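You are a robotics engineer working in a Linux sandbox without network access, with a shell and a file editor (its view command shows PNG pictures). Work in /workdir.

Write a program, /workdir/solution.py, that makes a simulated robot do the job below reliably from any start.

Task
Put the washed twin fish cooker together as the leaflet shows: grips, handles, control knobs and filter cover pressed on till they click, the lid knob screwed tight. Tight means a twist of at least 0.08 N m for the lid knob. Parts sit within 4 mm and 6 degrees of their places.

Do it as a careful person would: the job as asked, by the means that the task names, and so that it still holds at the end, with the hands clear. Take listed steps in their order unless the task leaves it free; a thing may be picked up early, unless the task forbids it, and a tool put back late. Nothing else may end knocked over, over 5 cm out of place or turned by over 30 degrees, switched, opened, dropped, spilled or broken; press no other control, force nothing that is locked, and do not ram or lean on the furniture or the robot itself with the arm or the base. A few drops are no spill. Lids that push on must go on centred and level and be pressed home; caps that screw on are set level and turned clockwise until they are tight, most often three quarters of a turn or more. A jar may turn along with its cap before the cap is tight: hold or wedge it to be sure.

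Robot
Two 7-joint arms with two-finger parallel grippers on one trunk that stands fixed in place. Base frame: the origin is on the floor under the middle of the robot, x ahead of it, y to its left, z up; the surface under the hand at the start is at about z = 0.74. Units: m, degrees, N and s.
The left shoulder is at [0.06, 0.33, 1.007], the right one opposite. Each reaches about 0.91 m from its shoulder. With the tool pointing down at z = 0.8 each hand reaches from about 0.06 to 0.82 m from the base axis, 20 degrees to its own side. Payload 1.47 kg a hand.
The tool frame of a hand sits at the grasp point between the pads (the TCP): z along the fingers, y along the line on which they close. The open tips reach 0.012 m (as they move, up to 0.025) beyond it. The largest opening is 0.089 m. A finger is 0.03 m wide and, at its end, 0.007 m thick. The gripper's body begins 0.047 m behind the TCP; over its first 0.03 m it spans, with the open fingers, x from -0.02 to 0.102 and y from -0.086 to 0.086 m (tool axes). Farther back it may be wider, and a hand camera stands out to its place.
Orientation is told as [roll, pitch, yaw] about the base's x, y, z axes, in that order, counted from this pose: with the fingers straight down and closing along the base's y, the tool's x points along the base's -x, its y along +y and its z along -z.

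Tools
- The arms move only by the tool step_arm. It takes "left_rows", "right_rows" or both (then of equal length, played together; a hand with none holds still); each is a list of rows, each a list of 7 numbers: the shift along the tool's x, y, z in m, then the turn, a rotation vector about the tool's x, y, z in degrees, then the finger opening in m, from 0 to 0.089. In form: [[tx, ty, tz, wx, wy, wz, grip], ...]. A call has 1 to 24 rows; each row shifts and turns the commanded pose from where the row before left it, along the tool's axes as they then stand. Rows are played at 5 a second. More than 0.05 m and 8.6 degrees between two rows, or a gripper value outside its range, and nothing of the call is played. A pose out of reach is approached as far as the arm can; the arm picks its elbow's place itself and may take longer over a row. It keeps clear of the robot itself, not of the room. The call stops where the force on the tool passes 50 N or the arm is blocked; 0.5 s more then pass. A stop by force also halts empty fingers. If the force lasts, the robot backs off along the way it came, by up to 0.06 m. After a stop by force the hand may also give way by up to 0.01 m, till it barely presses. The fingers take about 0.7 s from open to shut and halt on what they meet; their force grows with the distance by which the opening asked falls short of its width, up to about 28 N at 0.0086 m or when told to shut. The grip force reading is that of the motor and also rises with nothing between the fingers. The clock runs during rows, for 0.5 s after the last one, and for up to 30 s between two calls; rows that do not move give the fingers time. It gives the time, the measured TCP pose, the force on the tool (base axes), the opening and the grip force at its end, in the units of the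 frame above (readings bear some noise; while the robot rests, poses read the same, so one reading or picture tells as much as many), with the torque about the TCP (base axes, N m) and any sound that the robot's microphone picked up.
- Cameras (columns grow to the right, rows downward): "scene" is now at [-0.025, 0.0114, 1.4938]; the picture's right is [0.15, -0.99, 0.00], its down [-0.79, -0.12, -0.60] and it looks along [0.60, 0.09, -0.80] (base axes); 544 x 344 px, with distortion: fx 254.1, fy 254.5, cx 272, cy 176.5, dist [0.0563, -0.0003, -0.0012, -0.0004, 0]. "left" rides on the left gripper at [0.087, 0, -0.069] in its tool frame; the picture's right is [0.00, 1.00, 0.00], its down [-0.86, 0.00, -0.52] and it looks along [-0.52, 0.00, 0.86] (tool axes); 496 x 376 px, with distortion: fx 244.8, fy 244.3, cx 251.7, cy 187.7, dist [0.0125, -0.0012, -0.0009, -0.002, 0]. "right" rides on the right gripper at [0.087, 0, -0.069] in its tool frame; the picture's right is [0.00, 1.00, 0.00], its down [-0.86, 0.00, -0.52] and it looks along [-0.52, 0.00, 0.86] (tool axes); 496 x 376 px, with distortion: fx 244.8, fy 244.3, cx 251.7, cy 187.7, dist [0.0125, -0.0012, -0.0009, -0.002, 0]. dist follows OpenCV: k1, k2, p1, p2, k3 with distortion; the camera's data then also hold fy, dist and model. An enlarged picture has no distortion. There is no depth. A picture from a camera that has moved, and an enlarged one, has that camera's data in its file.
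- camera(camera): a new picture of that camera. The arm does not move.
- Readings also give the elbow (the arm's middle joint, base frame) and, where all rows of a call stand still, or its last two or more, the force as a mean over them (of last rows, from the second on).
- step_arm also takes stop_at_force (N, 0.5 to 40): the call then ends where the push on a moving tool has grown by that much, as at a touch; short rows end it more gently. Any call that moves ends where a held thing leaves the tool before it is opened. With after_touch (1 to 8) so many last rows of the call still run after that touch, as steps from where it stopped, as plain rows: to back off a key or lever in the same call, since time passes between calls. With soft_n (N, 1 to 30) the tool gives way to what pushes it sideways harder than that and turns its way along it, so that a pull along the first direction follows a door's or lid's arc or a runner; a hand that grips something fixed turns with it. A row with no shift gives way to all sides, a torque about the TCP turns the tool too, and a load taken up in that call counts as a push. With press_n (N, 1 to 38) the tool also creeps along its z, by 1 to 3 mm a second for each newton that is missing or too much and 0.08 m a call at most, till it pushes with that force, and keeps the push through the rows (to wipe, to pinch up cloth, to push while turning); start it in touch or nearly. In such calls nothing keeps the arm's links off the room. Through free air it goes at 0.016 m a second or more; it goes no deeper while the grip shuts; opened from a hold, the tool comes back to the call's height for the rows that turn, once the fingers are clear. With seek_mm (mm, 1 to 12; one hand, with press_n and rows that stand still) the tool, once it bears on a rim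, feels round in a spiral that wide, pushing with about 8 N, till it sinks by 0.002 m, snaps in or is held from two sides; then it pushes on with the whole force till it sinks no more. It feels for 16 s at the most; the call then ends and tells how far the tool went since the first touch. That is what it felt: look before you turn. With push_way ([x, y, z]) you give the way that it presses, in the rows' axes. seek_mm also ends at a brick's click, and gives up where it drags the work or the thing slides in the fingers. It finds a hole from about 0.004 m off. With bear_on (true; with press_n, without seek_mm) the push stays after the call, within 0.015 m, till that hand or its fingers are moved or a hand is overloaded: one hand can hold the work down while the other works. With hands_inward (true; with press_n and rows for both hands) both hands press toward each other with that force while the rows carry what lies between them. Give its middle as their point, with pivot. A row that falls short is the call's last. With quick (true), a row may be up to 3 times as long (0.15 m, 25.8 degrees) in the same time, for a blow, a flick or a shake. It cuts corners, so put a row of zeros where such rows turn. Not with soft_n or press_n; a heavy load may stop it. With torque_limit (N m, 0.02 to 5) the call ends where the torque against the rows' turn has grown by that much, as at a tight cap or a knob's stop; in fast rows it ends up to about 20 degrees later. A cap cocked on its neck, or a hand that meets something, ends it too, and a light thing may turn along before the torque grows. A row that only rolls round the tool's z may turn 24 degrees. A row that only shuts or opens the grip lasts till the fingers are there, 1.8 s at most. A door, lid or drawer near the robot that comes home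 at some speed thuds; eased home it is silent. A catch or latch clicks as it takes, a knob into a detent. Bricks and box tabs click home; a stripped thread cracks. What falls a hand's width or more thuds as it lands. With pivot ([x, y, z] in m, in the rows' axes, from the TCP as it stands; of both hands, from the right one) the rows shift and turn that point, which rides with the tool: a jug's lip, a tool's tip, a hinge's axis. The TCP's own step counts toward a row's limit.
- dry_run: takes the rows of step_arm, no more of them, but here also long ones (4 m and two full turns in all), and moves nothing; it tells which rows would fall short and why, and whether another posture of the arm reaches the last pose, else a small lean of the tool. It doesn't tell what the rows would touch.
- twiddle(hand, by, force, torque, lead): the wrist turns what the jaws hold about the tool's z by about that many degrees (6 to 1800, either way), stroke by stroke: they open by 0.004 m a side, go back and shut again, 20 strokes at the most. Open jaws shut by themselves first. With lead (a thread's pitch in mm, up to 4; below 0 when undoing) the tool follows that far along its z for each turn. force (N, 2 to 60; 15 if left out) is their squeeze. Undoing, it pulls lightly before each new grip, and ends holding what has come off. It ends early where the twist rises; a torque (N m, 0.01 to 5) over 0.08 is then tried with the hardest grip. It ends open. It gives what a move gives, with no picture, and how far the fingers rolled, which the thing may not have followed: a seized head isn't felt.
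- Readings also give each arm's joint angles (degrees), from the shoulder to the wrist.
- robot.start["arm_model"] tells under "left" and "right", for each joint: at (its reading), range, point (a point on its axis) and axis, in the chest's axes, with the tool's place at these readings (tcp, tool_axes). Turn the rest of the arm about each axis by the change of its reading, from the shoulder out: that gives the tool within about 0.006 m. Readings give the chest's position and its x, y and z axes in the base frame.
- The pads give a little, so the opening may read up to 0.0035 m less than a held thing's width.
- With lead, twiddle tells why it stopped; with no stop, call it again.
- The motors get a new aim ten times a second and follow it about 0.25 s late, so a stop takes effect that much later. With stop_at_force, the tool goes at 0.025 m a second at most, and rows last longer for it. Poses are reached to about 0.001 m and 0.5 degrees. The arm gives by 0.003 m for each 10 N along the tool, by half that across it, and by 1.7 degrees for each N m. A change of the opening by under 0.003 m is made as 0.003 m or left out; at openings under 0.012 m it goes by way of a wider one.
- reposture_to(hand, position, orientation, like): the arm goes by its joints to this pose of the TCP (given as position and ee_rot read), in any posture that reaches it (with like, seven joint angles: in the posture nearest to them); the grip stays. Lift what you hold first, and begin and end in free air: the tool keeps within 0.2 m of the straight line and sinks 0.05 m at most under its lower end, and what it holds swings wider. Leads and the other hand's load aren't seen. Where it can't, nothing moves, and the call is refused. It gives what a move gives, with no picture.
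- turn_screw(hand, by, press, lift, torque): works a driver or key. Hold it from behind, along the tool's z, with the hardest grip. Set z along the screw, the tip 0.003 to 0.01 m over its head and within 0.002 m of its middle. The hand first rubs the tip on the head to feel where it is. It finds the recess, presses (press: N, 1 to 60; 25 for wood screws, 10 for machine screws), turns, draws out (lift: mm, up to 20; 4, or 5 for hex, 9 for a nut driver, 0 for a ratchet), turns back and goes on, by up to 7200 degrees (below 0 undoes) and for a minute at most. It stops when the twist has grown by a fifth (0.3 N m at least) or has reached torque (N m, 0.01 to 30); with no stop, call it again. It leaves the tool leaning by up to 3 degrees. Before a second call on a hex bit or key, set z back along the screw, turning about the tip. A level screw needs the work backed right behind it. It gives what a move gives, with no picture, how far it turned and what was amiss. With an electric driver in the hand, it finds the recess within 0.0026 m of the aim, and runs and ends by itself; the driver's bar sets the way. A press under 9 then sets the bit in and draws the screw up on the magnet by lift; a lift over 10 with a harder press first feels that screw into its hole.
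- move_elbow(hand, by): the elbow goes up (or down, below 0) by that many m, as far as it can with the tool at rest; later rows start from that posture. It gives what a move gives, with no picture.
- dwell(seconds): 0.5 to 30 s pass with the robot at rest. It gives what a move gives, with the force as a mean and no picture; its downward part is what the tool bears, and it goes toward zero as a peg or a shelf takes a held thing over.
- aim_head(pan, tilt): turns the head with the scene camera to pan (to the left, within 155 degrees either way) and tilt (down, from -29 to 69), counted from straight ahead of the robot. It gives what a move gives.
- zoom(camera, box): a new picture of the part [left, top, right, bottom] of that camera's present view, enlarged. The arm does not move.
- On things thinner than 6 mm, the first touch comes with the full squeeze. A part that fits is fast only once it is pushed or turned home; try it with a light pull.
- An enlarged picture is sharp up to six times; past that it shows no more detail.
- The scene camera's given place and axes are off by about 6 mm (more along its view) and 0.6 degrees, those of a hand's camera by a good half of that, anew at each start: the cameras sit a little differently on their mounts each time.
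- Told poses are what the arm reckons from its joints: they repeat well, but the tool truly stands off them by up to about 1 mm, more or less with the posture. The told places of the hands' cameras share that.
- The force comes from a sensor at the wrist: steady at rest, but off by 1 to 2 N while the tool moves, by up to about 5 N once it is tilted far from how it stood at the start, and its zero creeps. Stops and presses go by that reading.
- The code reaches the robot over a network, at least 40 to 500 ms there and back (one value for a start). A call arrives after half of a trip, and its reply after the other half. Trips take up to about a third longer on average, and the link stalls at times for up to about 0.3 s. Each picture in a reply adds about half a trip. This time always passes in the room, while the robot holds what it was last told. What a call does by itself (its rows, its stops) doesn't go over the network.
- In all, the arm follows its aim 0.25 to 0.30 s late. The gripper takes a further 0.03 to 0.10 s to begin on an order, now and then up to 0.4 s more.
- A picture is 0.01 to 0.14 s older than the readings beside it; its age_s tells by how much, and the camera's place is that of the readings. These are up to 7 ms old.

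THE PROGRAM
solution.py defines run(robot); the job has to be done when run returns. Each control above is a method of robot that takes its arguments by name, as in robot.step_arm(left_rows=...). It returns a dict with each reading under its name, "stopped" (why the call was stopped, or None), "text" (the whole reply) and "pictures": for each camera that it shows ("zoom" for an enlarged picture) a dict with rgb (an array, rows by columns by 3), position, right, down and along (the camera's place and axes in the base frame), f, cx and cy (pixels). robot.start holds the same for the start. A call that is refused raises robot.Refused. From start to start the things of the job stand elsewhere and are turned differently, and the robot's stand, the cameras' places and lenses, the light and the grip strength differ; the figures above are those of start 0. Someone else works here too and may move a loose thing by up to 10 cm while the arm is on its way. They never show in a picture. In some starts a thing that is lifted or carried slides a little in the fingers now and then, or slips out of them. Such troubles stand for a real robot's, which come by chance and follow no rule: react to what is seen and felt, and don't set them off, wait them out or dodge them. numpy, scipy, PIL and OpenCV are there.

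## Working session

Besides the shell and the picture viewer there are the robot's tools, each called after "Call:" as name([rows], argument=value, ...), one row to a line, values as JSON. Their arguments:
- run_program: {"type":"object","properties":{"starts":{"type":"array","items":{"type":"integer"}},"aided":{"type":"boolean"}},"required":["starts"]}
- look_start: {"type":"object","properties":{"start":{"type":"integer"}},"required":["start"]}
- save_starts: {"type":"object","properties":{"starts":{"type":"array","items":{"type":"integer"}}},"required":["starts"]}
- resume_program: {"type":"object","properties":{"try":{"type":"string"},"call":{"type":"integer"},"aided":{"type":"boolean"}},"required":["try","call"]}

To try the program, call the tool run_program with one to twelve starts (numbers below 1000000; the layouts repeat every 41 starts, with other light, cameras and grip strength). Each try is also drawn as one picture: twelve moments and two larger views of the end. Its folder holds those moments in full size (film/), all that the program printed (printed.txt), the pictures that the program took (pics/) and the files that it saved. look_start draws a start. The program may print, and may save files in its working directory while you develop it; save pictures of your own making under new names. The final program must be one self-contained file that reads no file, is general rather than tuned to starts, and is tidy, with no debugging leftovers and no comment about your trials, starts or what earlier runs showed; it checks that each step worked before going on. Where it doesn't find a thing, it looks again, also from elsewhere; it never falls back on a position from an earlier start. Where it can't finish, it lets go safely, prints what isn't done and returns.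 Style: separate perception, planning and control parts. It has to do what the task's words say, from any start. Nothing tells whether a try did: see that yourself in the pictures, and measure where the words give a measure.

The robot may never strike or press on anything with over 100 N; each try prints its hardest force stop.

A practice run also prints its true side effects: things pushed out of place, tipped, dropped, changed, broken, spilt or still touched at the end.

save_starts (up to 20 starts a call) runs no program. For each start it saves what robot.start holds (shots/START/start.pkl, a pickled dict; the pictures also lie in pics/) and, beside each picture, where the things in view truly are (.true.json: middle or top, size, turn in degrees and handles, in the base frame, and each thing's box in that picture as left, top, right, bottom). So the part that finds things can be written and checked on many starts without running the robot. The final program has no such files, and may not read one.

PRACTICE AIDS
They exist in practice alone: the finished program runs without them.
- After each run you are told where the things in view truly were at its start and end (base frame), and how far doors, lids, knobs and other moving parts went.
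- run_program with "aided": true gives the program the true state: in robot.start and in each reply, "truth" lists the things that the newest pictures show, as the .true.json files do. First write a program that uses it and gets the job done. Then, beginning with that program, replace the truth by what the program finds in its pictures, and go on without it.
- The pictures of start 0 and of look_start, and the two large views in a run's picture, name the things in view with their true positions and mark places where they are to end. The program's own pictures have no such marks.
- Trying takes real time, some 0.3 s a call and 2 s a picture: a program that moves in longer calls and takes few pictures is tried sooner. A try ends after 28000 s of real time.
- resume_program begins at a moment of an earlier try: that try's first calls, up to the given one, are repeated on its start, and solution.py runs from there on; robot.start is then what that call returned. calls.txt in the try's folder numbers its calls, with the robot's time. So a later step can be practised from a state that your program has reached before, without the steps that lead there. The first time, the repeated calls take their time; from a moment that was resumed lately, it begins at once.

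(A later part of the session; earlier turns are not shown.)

```bash
cd /workdir && cat src/i_job.py
```

```text
# ======================================================================================
# The job
# ======================================================================================


class Crew:
    """The two hands, what is known of the room, and moves along planned routes."""

    def __init__(self, robot):
        self.link, self.scene = Link(robot), Scene()
        self.left = Hand(self.link, "left", (0, 15, -15), (0.41, 0.29, 0.15), 20)
        self.right = Hand(self.link, "right", (30, 44, 17), (0.44, 0.09, 0.55), 90)
        self.planner = Planner(self.scene, [self.left, self.right])

    def route(self, hand, goal):
        router = self.planner.router(hand)
        ways = ([router.skimming] if hand.load and not hand.load.kind.stand else []) + [router.route, router.detour]
        legs = next(filter(None, (way(hand.joints, hand.pose, goal) for way in ways)), None)
        if not legs:
            raise Setback(f"the {hand.side} hand has no safe route")
        return legs

    def go(self, hand, goal):
        hand.travel(self.route(hand, goal))

    def carry(self, hand, goal):
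        """Takes a load to the goal, and feels its way down."""
        *before, descent = self.route(hand, goal)
        hand.travel(before)
        if hand.follow(descent.tools, GENTLE, stop_at_force=6):
            raise Setback(f"the {hand.load.kind.name} met something on its way down")

    def park(self, hand):
        if not alike(hand.pose, hand.home, 0.01, 5):
            self.go(hand, hand.home)

    def make_way_for(self, hand):
        self.park(self.planner.other(hand))


class Lookout:
    """Takes the cameras to where they can see, and keeps the scene up to date."""

    EYES = {"right": [(0.70, -0.04), (0.68, -0.30), (0.42, -0.26)],
            "left": [(0.42, 0.04), (0.62, 0.25), (0.38, 0.50), (0.60, 0.64), (0.44, 0.78)]}
    EYE_HEIGHT = 1.19
    AREA = (0.1, -0.65), (1.0, 1.05)

    def __init__(self, crew):
        self.crew, self.scene = crew, crew.scene
        self.hunted = set()

    def head_view(self, picture=None):
        picture = picture or self.crew.link.picture("scene")
        return View(picture, Camera(picture, np.eye(4)), np.eye(4))

    def find_table(self):
        views = [self.head_view(self.crew.link.readings["pictures"]["scene"])]
        for pan in (0, -20, 20, 0):
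            self.scene.find([TABLE], views, (0, -1), (1.4, 1.4), 6 * MM)
            for table in self.scene.all(TABLE):
                for kind in (WALL, UNSEEN):
                    self.scene.fixtures.append(Thing(kind, table.pose))
                    self.scene.fixtures[-1].attach(table)
                return
            self.crew.link.call("aim_head", pan=pan, tilt=50)
            views.append(self.head_view())
        raise Setback("the table can't be made out")

    def put_eye(self, hand, eye):
        """Takes the hand's camera to a point or near it, looking straight down. Tells whether it can get there."""
        router, inward = self.crew.planner.router(hand), np.array([0, -np.sign(eye[1]), 0])
        for aside, rise in ((0, 0), (0.05, 0), (0, 0.06), (0.1, 0), (0.04, 0.12), (0.16, 0)):
            point = eye + aside * inward + min(rise, max(self.EYE_HEIGHT - eye[2], 0)) * UP
            tool = hand.arm.facing_out(point, 28)
            tool = shifted(tool, point - apply(tool, hand.camera.pose[:3, 3]))
            legs = router.clearance(tool, 0.04)[0] > 0.03 and router.route(hand.joints, hand.pose, tool)
            if legs:
                hand.travel(legs)
                return True
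        return False

    def view_from(self, hand, eye, points):
        """A whole view straight down from a point and one that is enlarged to the points, if the camera can get there."""
        return [hand.look(), hand.look(points)] if self.put_eye(hand, eye) else []

    def sweep(self, shift=(0, 0, 0)):
        """Views of the whole table."""
        views = []
        for hand in (self.crew.right, self.crew.left):
            self.crew.make_way_for(hand)
            for eye in np.array([(*place, self.EYE_HEIGHT) for place in self.EYES[hand.side]]) + shift:
                views += self.view_from(hand, eye, [(eye[0] + x, eye[1], TABLE_TOP) for x in (-0.19, 0.19)])
        return views

    def survey(self):
        """Finds everything on the table and calibrates the hands' cameras on it."""
        scene, views = self.scene, []
        self.find_table()
        for shift in ((0, 0, 0), (-0.05, 0.06, -0.06), (0.04, 0.1, -0.04)):
            views += self.sweep(shift)
            for hand in self.crew.planner.hands:
                calibrate_on_fingers(hand.camera, [view for view in views if view.camera is hand.camera and view.whole])
            for view in views:
                view.place()
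            scene.survey_table([view for view in views if view.whole])
            scene.find(PARTS, views, *self.AREA, 3 * MM)
            if all(len(scene.all(kind)) == kind.count for kind in PARTS):
                break
        if not scene.all(HOUSING):
            raise Setback("the housing can't be found")
        overview = [view for view in views if view.whole] + [self.head_view()]
        scene.find([WIDE_MAT, NARROW_MAT], overview, (0, -0.8), (1.1, 1.2), 5 * MM)
        scene.find([LEAFLET], overview, (0.55, -0.8), (1.3, 1.2), 5 * MM)
        scene.fixtures = [thing for thing in scene.fixtures if thing.kind is not UNSEEN]
        self.calibrate(views)
        for stand in scene.all(STAND):
            stand.attach(None)

    def calibrate(self, views):
        """Adds views of the housing from all round, and fits the cameras along with the parts."""
        scene, hand, housing = self.scene, self.crew.left, self.scene.all(HOUSING)[0]
        for spin in (-120, -40, 40, 120):
            self.crew.go(hand, hand.arm.facing_out(housing.pose[:3, 3] + 0.26 * UP, 8, spin))
            views.append(hand.look())
        scene.calibrate(views)
        scene.survey_table([view for view in views if view.whole])

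    def check_on(self, hand, thing):
        """Looks for a thing from where the hand is, and hunts for it if it doesn't show well there."""
        enough = Scene.LIKELY if thing in self.hunted or thing.kind is HOUSING else Scene.SURE
        if self.scene.refind(thing, [hand.look(), hand.look(thing.corners)], 0.12) < enough:
            self.hunt(thing)

    def look_round(self, thing, radius):
        """Looks for a thing within a radius from three sides. Returns how well it matches."""
        middle, views = thing.middle, []
        hand = min(self.crew.planner.hands, key=lambda hand: np.linalg.norm(middle - hand.arm.shoulder) + 0.2 * (hand.side == "right"))
        points = np.vstack([thing.corners + (*shift, 0) for shift in circle(radius / 2, count=4)])
        over = raised(pose(middle), 0.2 + 0.6 * radius + np.ptp(thing.boxes) / 3)[:3, 3] + 0.03 * hand.inward(middle)
        self.crew.make_way_for(hand)
        for shift in circle(0.07, count=3):
            views += self.view_from(hand, over + (*shift, 0), points)
        return self.scene.refind(thing, views, radius, thing.kind is not HOUSING) if views else 0.0

    def hunt(self, thing):
        """Finds a thing that may have fallen or been moved: near where it was, else anywhere on the table."""
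        self.hunted.add(thing)
        if self.look_round(thing, 0.16) < Scene.SURE:
            self.scene.refind(thing, self.sweep(), 0.6, thing.kind is not HOUSING)
        if self.look_round(thing, 0.03) < Scene.LIKELY:
            raise Setback(f"the {thing.kind.name} can't be found")

    def oversee(self, hand, thing):
        """Measures the cooker from above, with what lies loose in it and the given part. Returns the views."""
        cooker, views = thing.stack[0], []
        parts = [part for part in self.scene.parts if part.borne_by([cooker])]
        points = np.vstack([part.corners for part in parts])
        over = np.r_[(points.min(0) + points.max(0))[:2] / 2, TABLE_TOP + 0.42]
        inward = hand.inward(over)
        for back, aside in ((0.04, 0.06), (0.15, -0.06)):
            if self.put_eye(hand, over + back * inward + aside * np.cross(UP, inward)):
                views.append(hand.look(points))
                if thing is not cooker and thing.kind not in BULKY:
                    views.append(hand.look(thing.corners))
        if not self.scene.gauge(cooker, views):
            self.hunt(cooker)
            views = self.view_from(hand, np.r_[cooker.middle[:2], over[2]] + 0.08 * inward, thing.corners)
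        for part in sorted(parts, key=lambda part: len(part.stack)):
            if part.kind in FLOATING or part in thing.stack[1:]:
                self.scene.gauge(part, views)
        return views


class Fitter:
    """Takes the parts to their seats and fastens them."""

    SAG, THREAD_TURNS, THREAD_PITCH = 2, 2.75, 1.0
    PROBES = np.vstack([np.zeros((2, 2)), circle(1.4, count=6)[[0, 3, 1, 4, 2, 5]]]) * MM

    def __init__(self, crew, lookout):
        self.crew, self.lookout, self.scene, self.planner = crew, lookout, crew.scene, crew.planner
        self.mounted, self.clicked_on, self.doubted, self.fallback = [], [], set(), None

    def mount(self, step):
        """Does one step of the leaflet, with whichever of the like parts is nearest and gives least trouble."""
        base = [thing for thing in self.scene.all(HOUSING) + self.mounted if thing.kind is step.base][step.which]
        troubles = {thing: 0 for thing in self.scene.all(step.part) if thing not in self.mounted}
        if not troubles:
            raise Setback(f"the {step.part.name} can't be found")
        moves, shoulder = 0, self.crew.left.arm.shoulder
        while not any(thing in self.mounted for thing in troubles):
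            thing = min(troubles, key=lambda thing: np.linalg.norm(thing.middle - shoulder) + troubles[thing] // 2)
            if moves > 9:
                raise Setback(f"the {thing.kind.name} doesn't get to its seat")
            try:
                moves += self.advance(thing, step, base, moves < 2)
            except Setback:
                troubles[thing] += 1
                self.recover()
                if sum(troubles.values()) > 7:
                    raise
                self.look_again(thing, base)
        with contextlib.suppress(Setback):
            self.true_up()

    def advance(self, thing, step, base, choosy):
        """Makes one transfer, unless the thing isn't where the plan has it. Returns how much of a move that was."""
        seat = base.pose @ pose(np.array(step.seat) * MM)
        if step.joint == RESTS and alike(thing.kind.turned_like(thing.pose, seat), seat, 4 * MM, 5):
            thing.attach(base)
            self.accept(thing, step)
            return 1
        plan = self.planner.transfer(thing, step, seat, choosy)
        thing.seat = inverse(base.pose) @ raised(plan.place, -step.drop * MM)
        if not self.take(plan, thing):
            return 0.3
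        if plan.taken_by:
            plan = self.pass_on(plan, thing, step, seat)
        if plan.final:
            self.install(plan, thing, step, base)
        else:
            self.put_down(plan, thing)
        return 1

    def recover(self):
        """Leaves both hands empty, with what they held back where it came from or else on what is below."""
        for hand in self.planner.hands:
            if hand.load and self.holds(self.fallback):
                with contextlib.suppress(Setback):
                    self.put_down(self.fallback, hand.load)
            if hand.load and self.holds(self.fallback):
                with contextlib.suppress(Setback):
                    hand.move(raised(hand.pose, TABLE_TOP - hand.load.bottom), GENTLE, stop_at_force=4)
            if hand.load or hand.opening < hand.width - 2 * MM:
                thing = hand.load
                hand.hold(None)
                hand.grip(hand.width + 0.008)
                if thing:
                    self.scene.let_fall(thing)

    def look_again(self, thing, base):
        """Finds the cooker and a loose thing anew."""
        with contextlib.suppress(Setback):
            self.crew.make_way_for(self.crew.left)
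            self.lookout.oversee(self.crew.left, base)
        if thing.base is None:
            with contextlib.suppress(Setback):
                self.lookout.hunt(thing)

    @staticmethod
    def holds(plan):
        """Whether the fingers are as far apart as the grasp is wide."""
        least = plan.grasp.pinch.width * MM
        return max(least - 4 * MM, least / 2) < plan.hand.width < plan.grasp.width + 3 * MM

    def take(self, plan, thing):
        """Grips the thing. False if it isn't where the plan has it."""
        hand, planned = plan.hand, thing.pose
        hover = plan.grasp.hold @ pose((0, 0, -Planner.HOVER))
        self.crew.make_way_for(hand)
        if hand.pose[2, 3] > 0.95:
            hand.grip(plan.opening)
        self.crew.go(hand, planned @ hover)
        hand.grip(plan.opening)
        self.lookout.check_on(hand, thing)
        if not (alike(thing.pose, planned, 5 * MM, 8) and alike(hand.pose, planned @ hover, 0.01, 5)):
            return False
        hand.move(thing.pose @ hover)
        self.close_on(plan, thing)
        self.fallback = Transfer(hand, plan.grasp, plan.opening, thing.pose)
        if plan.grasp.pinch.slant:
            thing.pose = thing.pose @ about_flange(plan.grasp, self.SAG)
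            hand.gripped = thing.offset
        return True

    def close_on(self, plan, thing):
        hand, goal = plan.hand, thing.pose @ plan.grasp.hold
        hand.move(goal, GENTLE, stop_at_force=6)
        if alike(hand.pose, goal, 3 * MM, 3):
            hand.grip(0)
            if self.holds(plan):
                return hand.hold(thing)
            hand.grip(plan.opening)
        thing.failed.append(plan.grasp.hold)
        raise Setback(f"the fingers missed the {thing.kind.name}")

    def check_load(self, plan, *views):
        """Checks that the hand still holds its load, and measures how it sits in the fingers."""
        if not self.holds(plan):
            raise Setback(f"the {plan.hand.load.kind.name} has slipped")
        self.scene.gauge_load(plan.hand, views)

    def release(self, plan, thing, base=None):
        hand = plan.hand
        hand.grip(min(plan.opening, plan.grasp.width + 8 * MM))
        hand.hold(None)
        thing.attach(base)
        hand.back_off(Planner.HOVER)

    def put_down(self, plan, thing):
        hand = plan.hand
        self.crew.carry(hand, raised(plan.place, 0.02) @ inverse(thing.offset))
        self.check_load(plan, hand.look(thing.corners))
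        hand.move(raised(plan.place, 0.012) @ inverse(thing.offset), GENTLE, stop_at_force=5)
        if not hand.move(raised(hand.pose, -0.025), CREEP, stop_at_force=4):
            raise Setback(f"nothing bears the {thing.kind.name}")
        self.release(plan, thing)
        thing.pose = pose((*thing.pose[:2, 3], plan.place[2, 3]), plan.place[:3, :3])
        self.scene.let_fall(thing)
        thing.failed.clear()

    def pass_on(self, plan, thing, step, seat):
        """Passes the thing to the other hand. Returns that hand's transfer."""
        giver, taker, take = plan.hand, self.planner.other(plan.hand), plan.taken_by
        taking = Transfer(taker, take, take.width + 0.012, plan.place)
        self.crew.go(giver, plan.place @ inverse(thing.offset))
        self.check_load(plan, giver.look(thing.corners))
        taker.grip(taking.opening)
        for back in (0.1, Planner.HOVER):
            self.crew.go(taker, thing.pose @ take.hold @ pose((0, 0, -back)))
            view = taker.look(thing.corners)
            view.blockers.append((gripper_boxes(giver.width), giver.pose))
            fit({thing: doubt(2, 2, 2, 2)}, [view], self.scene.parts, WIDE)
        taker.move(thing.pose @ take.hold @ pose((0, 0, -Planner.HOVER)))
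        self.close_on(taking, thing)
        giver.grip(plan.grasp.width + 0.012)
        giver.hold(None)
        giver.back_off(0.1)
        self.crew.park(giver)
        picks = [(0, take, taking.opening)]
        self.fallback = self.planner.standing(taker, thing, picks, step, self.planner.seatings(thing, step, seat))
        if not self.fallback:
            raise Setback(f"there is no room to stand the {thing.kind.name}")
        return self.fallback

    def install(self, plan, thing, step, base):
        self.crew.link.clicked = False
        self.bring(plan, thing, step, base)
        (self.sink if plan.grasp.pinch.slant else self.land)(plan, thing, step, base)
        if step.joint == SCREWS:
            self.screw(plan, thing)
        for force in (24, 28):
            if step.joint == CLICKS and not self.crew.link.clicked:
                plan.hand.press(force)
        self.release(plan, thing, base)
        if step.joint == CLICKS and not self.crew.link.clicked:
            self.push_home(plan, thing, base)
        self.accept(thing, step)

    def aim(self, plan, thing, base, height):
        """Looks at the held thing and, unless that hides it, at its base.

        Returns the tool's pose that has the thing at a height over its seat, and whether the base is in doubt.
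        """
        views, overseen = [plan.hand.look(np.vstack([base.corners, thing.corners]))], base.pose
        if thing.kind.pointer:
            views.append(plan.hand.look(thing.corners))
        self.check_load(plan, *views)
        missed = thing.kind not in BULKY and base.kind is not BASKET and not self.scene.gauge(base, views, False)
        seat, base.pose = base.pose @ thing.seat, overseen
        return raised(seat, height) @ inverse(thing.offset), missed

    def glance(self, plan, thing, base):
        """Measures the base anew, from where the held thing is out of the way."""
        hand, views = plan.hand, []
        start = hand.pose
        for aside in (-0.028, 0.028):
            with contextlib.suppress(Setback):
                self.crew.go(hand, raised(start, 0.06) @ pose((0, aside, 0)))
                views.append(hand.look(base.corners))
                views[-1].blockers.append((thing.boxes, thing.pose))
        self.scene.gauge(base, views)
        self.crew.carry(hand, start)

    def bring(self, plan, thing, step, base):
        """Carries the thing to just over its seat."""
        hand, height = plan.hand, step.hover + step.drop * MM
        goal = raised(base.pose @ thing.seat, height) @ inverse(thing.offset)
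        for _ in range(3):
            *before, descent = self.crew.route(hand, goal)
            hand.travel(before)
            planned, (goal, missed) = goal, self.aim(plan, thing, base, height)
            if missed and thing not in self.doubted:
                self.doubted.add(thing)
                raise Setback(f"the {base.kind.name} isn't where it was")
            if alike(goal, planned, 0.01, 6):
                break
        path = goal @ inverse(planned) @ descent.tools
        hand.move(path[0])
        if hand.follow(path, GENTLE, stop_at_force=6):
            raise Setback(f"the {thing.kind.name} met something on its way in")

    def land(self, plan, thing, step, base):
        """Lines the thing up and lowers it into its seat. A floating base would follow a search, so it is probed."""
        hand, firm = plan.hand, base.kind not in FLOATING
        for number, probe in enumerate(self.PROBES[:4] if firm else self.PROBES):
            if number % 3 == 1 and thing.kind not in BULKY:
                self.glance(plan, thing, base)
            for _ in range(3):
                goal = shifted(self.aim(plan, thing, base, step.hover + step.drop * MM)[0], (*probe, 0))
                settled = alike(hand.pose, goal, 1.5 * MM, 1)
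                hand.move(goal, GENTLE, stop_at_force=6)
                if settled:
                    break
            if self.lower(hand, thing, step, base, 4, firm):
                return
        raise Setback(f"the {thing.kind.name} doesn't go in")

    def sink(self, plan, thing, step, base):
        """Rolls a slanted pinch upright, with the thing partly in its base, and lowers it the rest of the way."""
        hand, place = plan.hand, thing.pose
        holds = place @ rolled_holds(plan.grasp)
        hand.follow(holds, GENTLE)
        thing.pose = place
        if not any(self.lower(hand, thing, step, base, 7, True) for _ in range(3)):
            hand.follow(holds[::-1], GENTLE)
            thing.pose = place
            raise Setback(f"the {thing.kind.name} doesn't go in")

    def lower(self, hand, thing, step, base, force, search):
        """Lowers the thing till it bears. Unless it has passed the entry of its seat, lifts it again and says so."""
        def height():
            return thing.pose[2, 3] - (base.pose @ thing.seat)[2, 3]

        inside = (step.entry - max(2, 0.35 * (step.entry - step.drop))) * MM
        bears = hand.move(raised(hand.pose, -height() - 0.012), CREEP, stop_at_force=force)
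        if search and height() > inside:
            hand.press(8, 0, seek_mm=5)
        if bears and -6 * MM < height() < inside:
            return True
        hand.move(raised(hand.pose, step.hover + step.drop * MM - height()), GENTLE)
        return False

    def true_up(self):
        """Shifts the parts that lie loose in the cooker to the middles of their seats, as far as they can be gripped."""
        for part in self.mounted:
            group = [part] + [thing for thing in self.clicked_on if thing.base is part]
            for slack in (1.8, 2.5, 2.8) if part.kind in FLOATING else ():
                if all(alike(thing.pose, thing.due, slack * MM, slack) for thing in group):
                    break
                way = None if self.laden(part) else self.planner.regrip(group)
                if way:
                    self.shift(part, *way)

    def laden(self, part):
        """Whether a part that was set on later keeps this one from being shifted."""
        later = self.mounted[self.mounted.index(part) + 1:]
        return part.kind in (POT, GUARD) and any(thing.kind is BASKET for thing in later)

    def shift(self, part, thing, hold, opening):
        """Grips a thing that is the part or is fast on it, and slides it to where it is due."""
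        hand = self.crew.left
        hand.grip(opening)
        self.crew.go(hand, thing.pose @ hold @ pose((0, 0, -Planner.HOVER)))
        if not hand.move(thing.pose @ hold, GENTLE, stop_at_force=5):
            hand.grip(0)
            before = hand.pose
            goal, lift = thing.due @ inverse(thing.pose) @ before, 0 if part.kind is POT else 2 * MM
            hand.follow([raised(before, lift), raised(goal, lift)], CREEP, stop_at_force=9)
            hand.move(goal, CREEP, stop_at_force=9)
            part.pose = hand.pose @ inverse(before) @ part.pose
            hand.grip(opening)
        hand.back_off(Planner.HOVER)
        self.lookout.oversee(hand, thing)

    def push_home(self, plan, thing, base):
        """Presses a thing that sits on its seat with the fingertips, till it clicks."""
        hand, pinch = plan.hand, plan.grasp.pinch
        top = apply(base.pose @ thing.seat, (np.array(pinch.centre) + pinch.height / 2 * UP) * MM)
        tool = pose(top, hand.pose[:3, :3]) @ pose((0, 0, -tip_reach(0)))
        hand.grip(0)
        hand.move(raised(tool, 0.015))
        hand.move(raised(tool, -0.003), CREEP, stop_at_force=4)
        for force in (28, 36):
            if not self.crew.link.clicked:
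                hand.press(force)
        hand.move(raised(tool, Planner.HOVER))
        if not self.crew.link.clicked:
            thing.attach(None)
            raise Setback(f"the {thing.kind.name} doesn't click")

    def screw(self, plan, thing):
        """Turns the thing clockwise till it is tight. If that comes too soon, it has caught askew and is undone."""
        hand, total, tight = plan.hand, 0, False
        hand.press(4)
        for _ in range(4):
            if not tight:
                angle, tight = hand.twiddle(720, 0.13, self.THREAD_PITCH)
                total += angle
        if not (tight and total > self.THREAD_TURNS * 360):
            hand.twiddle(-min(total + 360, 1800), 0.5, -self.THREAD_PITCH)
            hand.grip(0)
            raise Setback(f"the {thing.kind.name} doesn't get tight on its seat")

    def accept(self, thing, step):
        """Checks that the thing that has been let go sits in its seat, and counts it as mounted."""
        thing.offset = thing.seat = pose(np.array(step.seat) * MM)
        views = self.lookout.oversee(self.crew.left, thing)
        if step.joint == RESTS and not self.scene.sits(thing, views, step.drop * MM):
            thing.attach(None)
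            raise Setback(f"the {thing.kind.name} doesn't sit in its seat")
        self.mounted.append(thing)
        if step.joint == CLICKS:
            self.clicked_on.append(thing)


def run(robot):
    crew = Crew(robot)
    lookout = Lookout(crew)
    fitter = Fitter(crew, lookout)
    try:
        lookout.survey()
        for step in STEPS:
            fitter.mount(step)
    except (Setback, robot.Refused) as trouble:
        fitter.recover()
        print(f"Stopped: {trouble}. Not mounted:", ", ".join(step.part.name for step in STEPS[len(fitter.mounted):]))
    for hand in (crew.left, crew.right):
        with contextlib.suppress(Setback):
            crew.park(hand)
```

```bash
cd /workdir && cat src/g_plan.py
```

```text
@dataclass
class Leg:
    """A stretch of a route: tool poses and postures, gone through by rows or in a swing of the joints."""
    tools: np.ndarray
    joints: np.ndarray
    swing: bool = False


class Router:
    """Finds routes for a hand with a given opening and load, which is (boxes, pose in the tool's frame)."""

    MARGIN, TIGHT, ELBOW_MARGIN, SKIM = 0.014, 0.002, 0.012, 0.018
    SWING_HEIGHT, CEILING = 1.02, 1.16
    BENDS = np.vstack([(0, 0), circle(0.15, count=8), circle(0.32, count=8), circle(0.55, count=8)])

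    def __init__(self, arm, space, opening, load=None):
        self.arm, self.space, self.boxes, self.load = arm, space, gripper_boxes(opening), load
        self.pivot = apply(load[1], corners(load[0])).mean((0, 1)) if load else np.zeros(3)

    def clearance(self, tools, enough):
        result = self.space.clearance(tools, self.boxes, enough)
        return np.minimum(result, self.space.clearance(tools @ self.load[1], self.load[0], enough)) if self.load else result

    def elbow_room(self, joints):
        return self.space.distance(self.arm.balls(joints)).min(1) - Arm.BALL

    def footing(self, joints):
        """The room that is left if the elbow strays: where the upper arm stands upright, rows may take it either way."""
        room = self.space.distance(self.arm.balls(joints)[:, :4]).min(1) - Arm.BALL
        return (room - 0.12 * ramp(np.abs(joints[..., 1]), 16, 8)).min()

    def _passable(self, joints, start):
        """Whether the arm keeps its limits and its distance, or at least gets no nearer to anything than it is."""
        room = min(self.ELBOW_MARGIN, self.elbow_room(start)[0] - 2 * MM)
        return (self.arm.allows(joints) | ~self.arm.allows(start)).all() and self.elbow_room(joints).min() >= room

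    def _glide(self, joints, tools, margin):
        if self.clearance(tools, max(margin, 0) + MM).min() < margin:
            return None
        postures = self.arm.track(joints, tools)
        arrives = gap(self.arm.tools(postures[-1])[0], tools[-1])[0] < 3 * MM
        safe = self._passable(postures, joints) and self.footing(postures) >= min(0, self.footing(joints) - 0.01)
        return Leg(tools, postures) if arrives and safe else None

    def _chain(self, joints, stretches):
        legs = []
        for tools, margin in stretches:
            leg = self._glide(legs[-1].joints[-1] if legs else joints, tools, margin)
            if leg is None:
                return None
            legs.append(leg)
        return legs

    def _margin_at(self, tool):
        return min(self.clearance(tool, self.MARGIN)[0] - 0.5 * MM, self.TIGHT)

    def reachable(self, tools, *ends):
        spare = min(0.012, *self.arm.solve(np.array(ends))[1]) - 1e-4
        return self.arm.within_reach(tools, self.pivot, spare)

    def straight(self, joints, start, goal):
        tools = np.array([*self.reachable(between(start, goal), start, goal)[:-1], goal])
        return self._chain(joints, [(tools, min(self._margin_at(start), self._margin_at(goal)))])

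    def _lift(self, start, goal, height, inset=0.0):
        """The tops over start and goal, and the stretches up from the one and down to the other.

        An inset moves the tops toward the robot's middle, away from the wall.
        """
        tops, ways = [], []
        for end in (start, goal):
            rise = max(height - end[2, 3], 0)
            knee = raised(end, min(rise, 0.07))
            tops.append(shifted(raised(end, rise), (0, -np.sign(end[1, 3]) * inset * (rise > 0.1), 0)))
            ways.append(np.array([end, *self.reachable([*between(end, knee), *between(knee, tops[-1])], start, goal)]))
        return tops, (ways[0][1:], self._margin_at(start)), (ways[1][::-1], self._margin_at(goal))

    def by_rows(self, joints, start, goal):
        """Up, across as low as it is safe, and down."""
        for height in np.arange(min(max(start[2, 3] + 0.02, goal[2, 3]), self.CEILING - MM), self.CEILING, 0.015):
            tops, up, down = self._lift(start, goal, height)
            across = self.reachable(self.arm.arc(*tops), start, goal)
            if self.clearance(across, self.MARGIN).min() >= self.MARGIN:
                return self._chain(joints, [up, (across, self.TIGHT), down])
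        return None

    def _courses(self, start, goal):
        """Bent ways across, first those that keep the load over the bare table and away from its edges."""
        tools = np.array([start, *self.arm.arc(start, goal, 40)])
        share = np.linspace(0, 1, len(tools))[:, None]
        shifts = np.array([3 * share * (1 - share) * ((1 - share) * a + share * b)
                           for a, b in itertools.product(self.BENDS, repeat=2)])
        points = (tools @ np.r_[self.pivot, 1])[:, :2] + shifts
        reach = np.linalg.norm(tools[:, :2, 3] + shifts - self.arm.shoulder[:2], axis=-1)
        below, about_it = (self.space.tops(points, margin, self.SWING_HEIGHT) - MAT_TOP for margin in (0.025, 0.1))
        risks = (1 + 8 * ramp(below, 0, 0.08) + 3 * ramp(about_it, 0.05, 0.15)
                 + 20 * (self.space.tops(points, -0.05, TABLE_TOP) < TABLE_TOP - 0.01)
                 + 20 * (ramp(reach, 0.68, 0.76) + ramp(reach, 0.26, 0.19)))
        costs = ((risks[:, 1:] + risks[:, :-1]) * np.linalg.norm(np.diff(points, axis=1), axis=-1)).sum(1)
        for best in np.argsort(costs)[[0, 1, 3, 7, 15, 31]]:
            yield np.array([shifted(tool, (*shift, 0)) for tool, shift in zip(tools, shifts[best])])

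    def _lowered(self, tools):
        """The poses as low as one can pass through them in turn, over their first and last one."""
        heights, lowest = np.arange(TABLE_TOP, self.CEILING, 0.005), []
        for tool in tools:
            column = np.array([raised(tool, height - tool[2, 3]) for height in heights])
            lowest.append(np.where(self.clearance(column, self.SKIM) < self.SKIM, self.CEILING, heights).min())
        lowest[0], lowest[-1] = max(lowest[0], tools[0, 2, 3] + 0.01), max(lowest[-1], tools[-1, 2, 3] + 0.02)
        along = np.r_[0, np.cumsum(np.linalg.norm(np.diff(tools[:, :2, 3], axis=0), axis=1))]
        heights = (lowest - 1.5 * np.maximum(np.abs(along - along[:, None]) - 0.015, 0)).max(1)
        return np.array([raised(tool, height - tool[2, 3]) for tool, height in zip(tools, heights)])

    def skimming(self, joints, start, goal):
        """A route on which the load would take least harm from a fall, or None."""
        for course in self._courses(start, goal) if np.linalg.norm((start - goal)[:2, 3]) > 0.06 else ():
            across = self._lowered(course)
            up, down = self._lift(start, goal, across[0, 2, 3])[1], self._lift(start, goal, across[-1, 2, 3])[2]
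            legs = self._chain(joints, [up, (self.reachable(across, start, goal), self.MARGIN / 2), down])
            if legs:
                return legs
        return None

    def _swing(self, start, goal):
        joints = np.linspace(start, goal, int(np.abs(goal - start).max() / 4) + 2)
        tools = self.arm.tools(joints)
        gaps = self.clearance(tools, 2 * self.MARGIN)
        least = max(min(gaps[0], gaps[-1]) - 3 * MM, min(self.TIGHT, gaps[0] - MM))
        clear = gaps.min() >= least and self._passable(joints, start)
        return Leg(tools, joints, True) if clear else None

    def by_swing(self, joints, start, goal):
        """Up, over by the joints, which sets the posture anew, and down."""
        for rise, inset in ((0, 0), (0, 0.12), (0.07, 0)):
            _, up, down = self._lift(start, goal, self.SWING_HEIGHT + rise, inset)
            first = self._chain(joints, [up])
            if first is None:
                continue
            risen = first[0].joints[-1]
            for swivel in self.arm.swivels:
                posture = self.arm.solve(down[0][0], swivel)[0][0]
                last = self.arm.allows(posture) and self.footing(posture) >= 0 and self._chain(posture, [down])
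                if not last:
                    continue
                vias = [np.r_[via[:6], (risen[6] + posture[6]) / 2] for via in self.arm.vias]
                for stops in [[risen, posture]] + [[risen, via, posture] for via in vias]:
                    swings = [self._swing(a, b) for a, b in itertools.pairwise(stops)]
                    if all(swings):
                        swings[-1].tools[-1] = down[0][0]
                        return first + swings + last
        return None

    def route(self, joints, start, goal):
        """The legs from start to goal, or None. The last leg comes down from above the goal."""
        distance, angle = gap(start, goal)
        sideways = np.linalg.norm((start - goal)[:2, 3])
        ways = [self.by_rows, self.by_swing] if self.load or distance < 0.1 else [self.by_swing, self.by_rows]
        if angle < 45 and sideways < 0.01 + 0.8 * abs(start[2, 3] - goal[2, 3]) and sideways < 0.08:
            ways.insert(0, self.straight)
        return next(filter(None, (way(joints, start, goal) for way in ways)), None)

    def detour(self, joints, start, goal):
        """A route that begins with a step out of a tight place, or None."""
        ways = [-start[:3, 2], *(np.r_[way, rise] for rise in (0.4, 0) for way in circle(1, count=8))]
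        for distance, way in itertools.product((0.03, 0.08), ways):
            aside = shifted(start, distance * unit(way))
            first = self._chain(joints, [(between(start, aside, 0.01), self._margin_at(start))])
            rest = first and self.route(first[-1].joints[-1], aside, goal)
            if rest:
                return first + rest
        return None


@dataclass(eq=False)
class Grasp:
    """The tool's pose in a thing's frame. Askew pads don't lie flat on its faces."""
    hold: np.ndarray
    width: float
    cost: float
    pinch: Pinch
    askew: bool

    @property
    def seated(self):
        """The hold when the thing is in its seat."""
        return rolled_holds(self)[-1] if self.pinch.slant else self.hold


@functools.cache
def grasps_of(kind):
    """All the ways to take a kind of thing by its pinches."""
    result, itself = [], Space([(kind.shape.boxes, np.eye(4))])
    for pinch in kind.pinches:
        frame = flat(*np.array(pinch.centre) * MM, pinch.yaw) @ pose(rotation=turn((1, 0, 0), pinch.slant + pinch.roll))
        xs, zs = np.meshgrid(np.linspace(-0.45, 0.45, 7) * pinch.length, np.linspace(-0.48, 0.48, 20) * pinch.height)
        pitches = (0,) if pinch.slant else (-5, 5, *range(-180, 180, 10))
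        for roll in (0,) if pinch.slant or pinch.length < 10 else (0, -12, 12):
            width = (pinch.width + pinch.height * np.sin(np.radians(abs(roll)))) * MM
            found = []
            for pitch, flip in itertools.product(pitches, (0, 180)):
                sine, cosine = np.sin(np.radians(pitch)), np.cos(np.radians(pitch))
                aside, ahead = xs * cosine - zs * sine, -xs * sine - zs * cosine
                tool = frame @ pose(rotation=turn((0, 1, 0), pitch) @ turn((1, 0, 0), roll) @ turn(UP, flip)) @ DOWN
                for bite in [7] if pinch.slant else np.arange(-12, max(ahead.max() + 2, 7), 2):
                    covered = ((np.abs(aside) < 15) & (ahead < bite)).mean()
                    if covered > max(0.25, 4 / pinch.height):
                        cost = 3 * (1 - covered) + 1.5 * bool(roll) + 0.02 * np.linalg.norm(
                            np.subtract(pinch.centre, kind.pinches[0].centre)[:2]) * (not pinch.slant)
                        found.append(Grasp(tool @ pose((0, 0, bite * MM - tip_reach(width))), width, cost, pinch, bool(roll)))
            gaps = itself.clearance([grasp.hold for grasp in found], gripper_boxes(width + 4 * MM), 2 * MM)
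            result += [grasp for grasp, room in zip(found, gaps) if room > 1.2 * MM or pinch.slant]
    return result


def takes_beside(kind, grasp):
    """The grasps from the top that leave room for a given one and can stand the thing on the table, the best first."""
    giving, result = Space([(gripper_boxes(grasp.width + play), grasp.hold) for play in (0, 0.012)]), []
    takes = [take for take in grasps_of(kind) if take.hold[2, 2] < -0.999 and take.width < 0.076
             and take.hold[2, 3] - tip_reach(take.width) > 1.5 * MM]
    for width in {take.width for take in takes}:
        group = [take for take in takes if take.width == width]
        gaps = [giving.clearance([take.hold for take in group], gripper_boxes(width + play), 4 * MM) for play in (0, 0.012)]
        result += itertools.compress(group, np.min(gaps, 0) > 2.5 * MM)
    return sorted(result, key=lambda take: take.cost)


def about_flange(grasp, angle):
    """A turn about the edge of the flange that a slanted pinch holds, which lowers the far side."""
    side = np.sign(grasp.pinch.centre[1])
    return about(np.array([0, side * 103, 98]) * MM, turn((1, 0, 0), side * angle))


def rolled_holds(grasp):
    """The holds that the tool passes through as it rolls a slanted pinch upright."""
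    return np.array([about_flange(grasp, angle) @ grasp.hold for angle in np.linspace(0, abs(grasp.pinch.slant), 6)])


@dataclass
class Transfer:
    """A plan to take a thing with a hand and to set it down in a place, or to pass it to the other hand."""
    hand: object
    grasp: Grasp
    opening: float
    place: np.ndarray
    final: bool = False
    taken_by: Grasp = None


class Planner:
    """Chooses hands, grasps and places from what is known of the scene."""

    HOVER = 0.045
    BERTH = np.array([[-0.015], [0.015]])

    def __init__(self, scene, hands):
        self.scene, self.hands = scene, hands

    def other(self, hand):
        return self.hands[self.hands[0] is hand]

    def bodies(self, hand, without=None, parked=True):
        """What is in a hand's way, with the other arm parked or as it is. The helping hand gives the cooker a berth."""
        shunned = [] if hand is self.hands[0] else self.scene.all(HOUSING)
        result = [(thing.boxes + self.BERTH * bool(thing.borne_by(shunned)), thing.pose)
                  for thing in self.scene.parts + self.scene.fixtures if not thing.borne_by([without])]
        result += [(np.array([[(-0.06, -0.06, -0.4), (0.06, 0.06, 0.07)]]), pose(each.arm.shoulder)) for each in self.hands]
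        other = self.other(hand)
        joints = other.arm.solve(other.home)[0] if parked else other.joints
        balls = other.arm.balls(joints)[0]
        return result + [(np.stack([balls - 0.05, balls + 0.05], 1), np.eye(4)),
                         (gripper_boxes(other.width), other.home if parked else other.pose)]

    def router(self, hand):
        load = hand.load and (hand.load.boxes, hand.load.offset)
        return Router(hand.arm, Space(self.bodies(hand, hand.load, False)), hand.width, load)

    def rate(self, hand, thing, place, grasps, rise=0.01, holds=None):
        """What each grasp costs with the thing in a place (inf if it won't do), and the best opening for it."""
        tools = place @ np.reshape([grasp.hold for grasp in grasps] if holds is None else holds, (-1, 4, 4))
        costs, openings = np.full(len(grasps), np.inf), np.zeros(len(grasps))
        tilts = np.degrees(np.arccos(np.clip(-tools[:, 2, 2], -1, 1)))
        usable = np.flatnonzero(tilts < 76)
        if not len(usable):
            return costs, openings
        lifted = tools[usable].copy()
        lifted[:, 2, 3] += rise
        joints, slacks = hand.arm.solve(lifted)
        costs[usable] = np.where(hand.arm.allows(joints) & (slacks > 3 * MM), (tilts[usable] / 30) ** 2
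                                 + ramp(slacks, 0.02, 0) + 1.5 * ramp(np.abs(joints[:, 6]), 120, 167), np.inf)
        bodies = self.bodies(hand, thing)
        around, with_thing = Space(bodies), Space(bodies + [(thing.boxes, place)])
        widths = np.array([grasp.width for grasp in grasps])
        for width in set(widths):
            group = np.flatnonzero(np.isfinite(costs) & (widths == width))
            if len(group):
                shut = around.clearance(tools[group], gripper_boxes(width), 3 * MM)
                costs[group] += np.where(shut > 1.2 * MM, ramp(shut, 3 * MM, 0) * 2, np.inf)
            group = group[np.isfinite(costs[group])]
            if len(group):
                choices = np.unique(np.minimum(width + np.array([5, 8, 13, 22]) * MM, WIDEST))
                way_in = tools[group, None] @ np.array([pose((0, 0, -back)) for back in (0, 0.02, *[self.HOVER] * 3)])
                way_in[..., 2, 3] += (0, 0, 0, 0.035, 0.08)
                gaps = np.array([with_thing.clearance(way_in, gripper_boxes(opening), 6 * MM).reshape(-1, 5).min(1)
                                 for opening in choices])
                best = (np.minimum(gaps, 3 * MM) + 0.3 * gaps + 0.01 * choices[:, None]).argmax(0)
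                room, openings[group] = gaps[best, np.arange(len(group))], choices[best]
                costs[group] += np.where(room > 1.2 * MM, ramp(room, 3 * MM, 0) * 2
                                         + ramp(openings[group] - width, 13 * MM, 3 * MM), np.inf)
        usable = np.flatnonzero(np.isfinite(costs))
        if len(usable):
            room = around.distance(hand.arm.balls(hand.arm.solve(tools[usable])[0])).min(1) - Arm.BALL
            costs[usable] += np.where(room > Router.ELBOW_MARGIN, ramp(room, 0.04, 0), np.inf)
        return costs, openings

    def picks(self, hand, thing, grasps):
        """The grasps that can take the thing where it lies, as (cost, grasp, opening), the best first."""
        costs, openings = self.rate(hand, thing, thing.pose, grasps)
        costs = costs + [grasp.cost + thing.failures(grasp) for grasp in grasps]
        return [(costs[i], grasps[i], openings[i]) for i in np.argsort(costs) if np.isfinite(costs[i])]

    def seatings(self, thing, step, seat):
        """The ways in which the assembling hand can set the thing on its seat, as (cost, grasp, place)."""
        grasps = [grasp for grasp in grasps_of(thing.kind) if not grasp.askew
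                  and np.allclose(np.abs(grasp.pinch.centre), np.abs(thing.kind.pinches[0].centre))
                  and (step.joint != SCREWS or grasp.hold[2, 2] < -0.999)]
        holds = [grasp.seated for grasp in grasps]
        hand, result = self.hands[0], []
        for yaw in np.arange(0, 360, max(thing.kind.period, 60)):
            place = raised(seat, step.drop * MM) @ flat(0, 0, 0, yaw)
            costs = self.rate(hand, thing, place, grasps, step.hover, holds)[0]
            if thing.kind is POT:
                costs += self.rate(hand, thing, raised(place, step.hover), grasps, 0.07)[0] / 4
            result += [(cost, grasp, place) for cost, grasp in zip(costs, grasps) if np.isfinite(cost)]
        return sorted(result, key=lambda way: way[0] + way[1].cost)

    def regrip(self, things):
        """The best way for the assembling hand to grip one of the mounted things, as (thing, hold, opening), or None."""
        ways = []
        for thing in things:
            grasps = [grasp for grasp in grasps_of(thing.kind) if not grasp.askew]
            costs, openings = self.rate(self.hands[0], thing, thing.pose, grasps, holds=[grasp.seated for grasp in grasps])
            costs += [grasp.cost for grasp in grasps]
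            best = costs.argmin()
            ways.append((costs[best], thing, grasps[best].seated, min(openings[best], grasps[best].width + 0.012)))
        cost, *way = min(ways, key=lambda way: way[0])
        return way if np.isfinite(cost) else None

    def can_carry(self, hand, thing, grasp, place):
        """Whether there are routes to the thing and, with it, on to the place."""
        space, start = Space(self.bodies(hand, thing)), thing.pose @ grasp.hold
        router = Router(hand.arm, space, grasp.width, (thing.boxes, inverse(grasp.hold)))
        if thing.base is hand:
            return router.route(hand.joints, start, place @ grasp.hold)
        hover = start @ pose((0, 0, -self.HOVER))
        legs = Router(hand.arm, Space(self.bodies(hand)), min(grasp.width + 0.022, WIDEST)).route(
            hand.arm.solve(hand.home)[0][0], hand.home, hover)
        return legs and router.route(hand.arm.track(legs[-1].joints[-1], between(hover, start))[-1], start, place @ grasp.hold)

    def direct(self, thing, step, seatings, choosy):
        """A transfer by the assembling hand from where the thing lies to its seat. A choosy one shuns awkward grasps."""
        hand, limit = self.hands[0], 1.5 * seatings[0][0] + seatings[0][1].cost + (3 if choosy else np.inf)
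        picks = {grasp: (cost, opening) for cost, grasp, opening in self.picks(hand, thing, list({way[1]: 0 for way in seatings}))}
        ways = [(picks[grasp][0] + 1.5 * cost, grasp, place) for cost, grasp, place in seatings if grasp in picks]
        for cost, grasp, place in sorted(ways, key=lambda way: way[0])[:12]:
            if cost < limit and self.can_carry(hand, thing, grasp, raised(place, step.hover)):
                return Transfer(hand, grasp, picks[grasp][1], place, final=True)
        return None

    def spots(self, hand, thing, rest):
        """Free places on the table within the reach of this hand and the assembling one, the best first."""
        reaches = [self.hands[0].arm.shoulder[:2], hand.arm.shoulder[:2]]
        grid = [point for point in itertools.product(np.arange(0.2, 0.76, 0.025), np.arange(-0.4, 0.9, 0.025))
                if all(0.26 < np.linalg.norm(point - shoulder) < 0.7 for shoulder in reaches)]
        places = np.array([flat(x, y, MAT_TOP, 0) for x, y in grid])[:, None] @ np.array(
            [flat(0, 0, 0, yaw) for yaw in range(0, 360, 30)])
        points = apply(rest, corners(thing.boxes).reshape(-1, 3))
        places, outline = places.reshape(-1, 4, 4), np.array([[points.min(0), points.max(0)]])
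        standing = Space([(other.boxes, other.pose) for other in self.scene.parts + self.scene.fixtures
                          if not other.borne_by([thing]) and other.corners[:, 2].max() > MAT_TOP + 4 * MM])
        room = standing.clearance(places, outline, 0.05)
        feet = corners(outline)[0] @ places[:, :3, :3].transpose(0, 2, 1) + places[:, None, :3, 3]
        free = (room > 0.012) & self.scene.on_table(feet, 0.015).all(1)
        places, room = places[free], room[free]
        if not len(places):
            return places
        depths = self.scene.mat_depths(np.linspace(feet[free, ::2], feet[free, ::2][:, (1, 3, 0, 2)], 6))
        even = (depths.min((0, 2)) > 0.01) | (depths.max((0, 2)) < -0.01)
        places[:, 2, 3] = np.where(depths.max((0, 2)) > 0, MAT_TOP, TABLE_TOP)
        places = places @ rest
        costs = (3 * np.linalg.norm(places[:, :2, 3] - thing.middle[:2], axis=1) + 2 * ramp(room, 0.05, 0.01)
                 + ~even * 0.15 / np.ptp(outline[..., :2]) - 0.08 * (places[:, :3, :3] * thing.pose[:3, :3]).sum((1, 2))
                 + sum(2 * ramp(np.linalg.norm(places[:, :2, 3] - shoulder, axis=1), 0.58, 0.7) for shoulder in reaches))
        return places[np.argsort(costs)]

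    def staging(self, hand, thing, picks, rest, onward, leads_on=lambda: True):
        """A transfer that lays the thing down in the given rest where the assembling hand has an onward grasp."""
        picks = [pick for pick in picks if (rest @ pick[1].hold)[2, 2] < -0.3][:80]
        grasps, tries = [pick[1] for pick in picks], 0
        for place in self.spots(hand, thing, rest)[:500] if picks else ():
            costs = self.rate(hand, thing, place, grasps)[0] + [pick[0] for pick in picks]
            if not np.isfinite(costs.min()) or self.rate(self.hands[0], thing, place, onward)[0].min() > 2.5:
                continue
            _, grasp, opening = picks[costs.argmin()]
            if self.can_carry(hand, thing, grasp, raised(place, 0.02)):
                with thing.supposed_at(place):
                    if leads_on():
                        return Transfer(hand, grasp, opening, place)
            tries += 1
            if tries > 25:
                break
        return None

    def standing(self, hand, thing, picks, step, seatings):
        """A transfer that stands the thing upright where the assembling hand can take it to its seat."""
        return self.staging(hand, thing, picks, np.eye(4), list({way[1]: 0 for way in seatings})[:30],
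                            lambda: self.direct(thing, step, seatings, True))

    def shifting(self, hand, thing, picks):
        """A transfer that lays a leaning or toppled thing down as it is, where it can be taken from its top."""
        rest = pose(-UP * (corners(thing.boxes) @ thing.pose[2, :3]).min(), thing.pose[:3, :3])
        onward = [grasp for grasp in grasps_of(thing.kind) if grasp.hold[2, 2] < -0.75 and (rest @ grasp.hold)[2, 2] < -0.7]
        return self.staging(hand, thing, picks, rest, onward) if onward and tilt_of(rest) > 5 else None

    def passing(self, giver, thing, picks):
        """A transfer that holds an overturned thing out to the other hand, which takes it from its top."""
        taker = self.other(giver)
        across = unit(taker.arm.shoulder - giver.arm.shoulder)
        meeting = (giver.arm.shoulder + taker.arm.shoulder) / 2 + (0.42, 0, 0.07)
        pairs = [(cost + take.cost, grasp, opening, take) for cost, grasp, opening in picks[:200]
                 for take in takes_beside(thing.kind, grasp)[:3]]
        for _, grasp, opening, take in sorted(pairs, key=lambda pair: pair[0])[:40]:
            line = unit(grasp.hold[:3, 2] - take.hold[:3, 2])
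            for spin in range(0, 360, 30):
                place = pose(meeting, turn(across, spin) @ Rotation.align_vectors([across], [line])[0].as_matrix())
                if all(self.can_pose(hand, thing, place @ hold @ pose((0, 0, -back)))
                       for hand, hold in ((giver, grasp.hold), (taker, take.hold)) for back in (0, 0.1)):
                    if self.can_carry(giver, thing, grasp, place):
                        return Transfer(giver, grasp, opening, place, taken_by=take)
        return None

    def can_pose(self, hand, thing, tool):
        joints, slack = hand.arm.solve(tool)
        router = Router(hand.arm, Space(self.bodies(hand, thing)), WIDEST)
        return (slack[0] > 0.02 and hand.arm.allows(joints)[0] and abs(joints[0, 6]) < 130
                and router.clearance(tool, 0.03)[0] > 0.025 and router.elbow_room(joints)[0] > 0.025)

    def transfer(self, thing, step, seat, choosy):
        """The next transfer that brings the thing to its seat, or nearer to it."""
        seatings = self.seatings(thing, step, seat)
        if not seatings:
            raise Setback(f"the seat of the {thing.kind.name} is out of reach")
        choosy = choosy and not thing.kind.stand
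        plan = None if choosy and tilt_of(thing.pose) > 5 else self.direct(thing, step, seatings, choosy)
        if plan:
            return plan
        options = [(hand, picks) for hand in self.hands if (picks := self.picks(hand, thing, grasps_of(thing.kind)))]
        options.sort(key=lambda option: option[1][0][0])
        for hand, picks in options:
            plan = plan or self.standing(hand, thing, picks, step, seatings)
        plan = plan or self.direct(thing, step, seatings, False)
        for way, (hand, picks) in itertools.product((self.shifting, self.passing), options):
            plan = plan or way(hand, thing, picks)
        if plan is None:
            raise Setback(f"no hand can take the {thing.kind.name} where it lies")
        return plan
```

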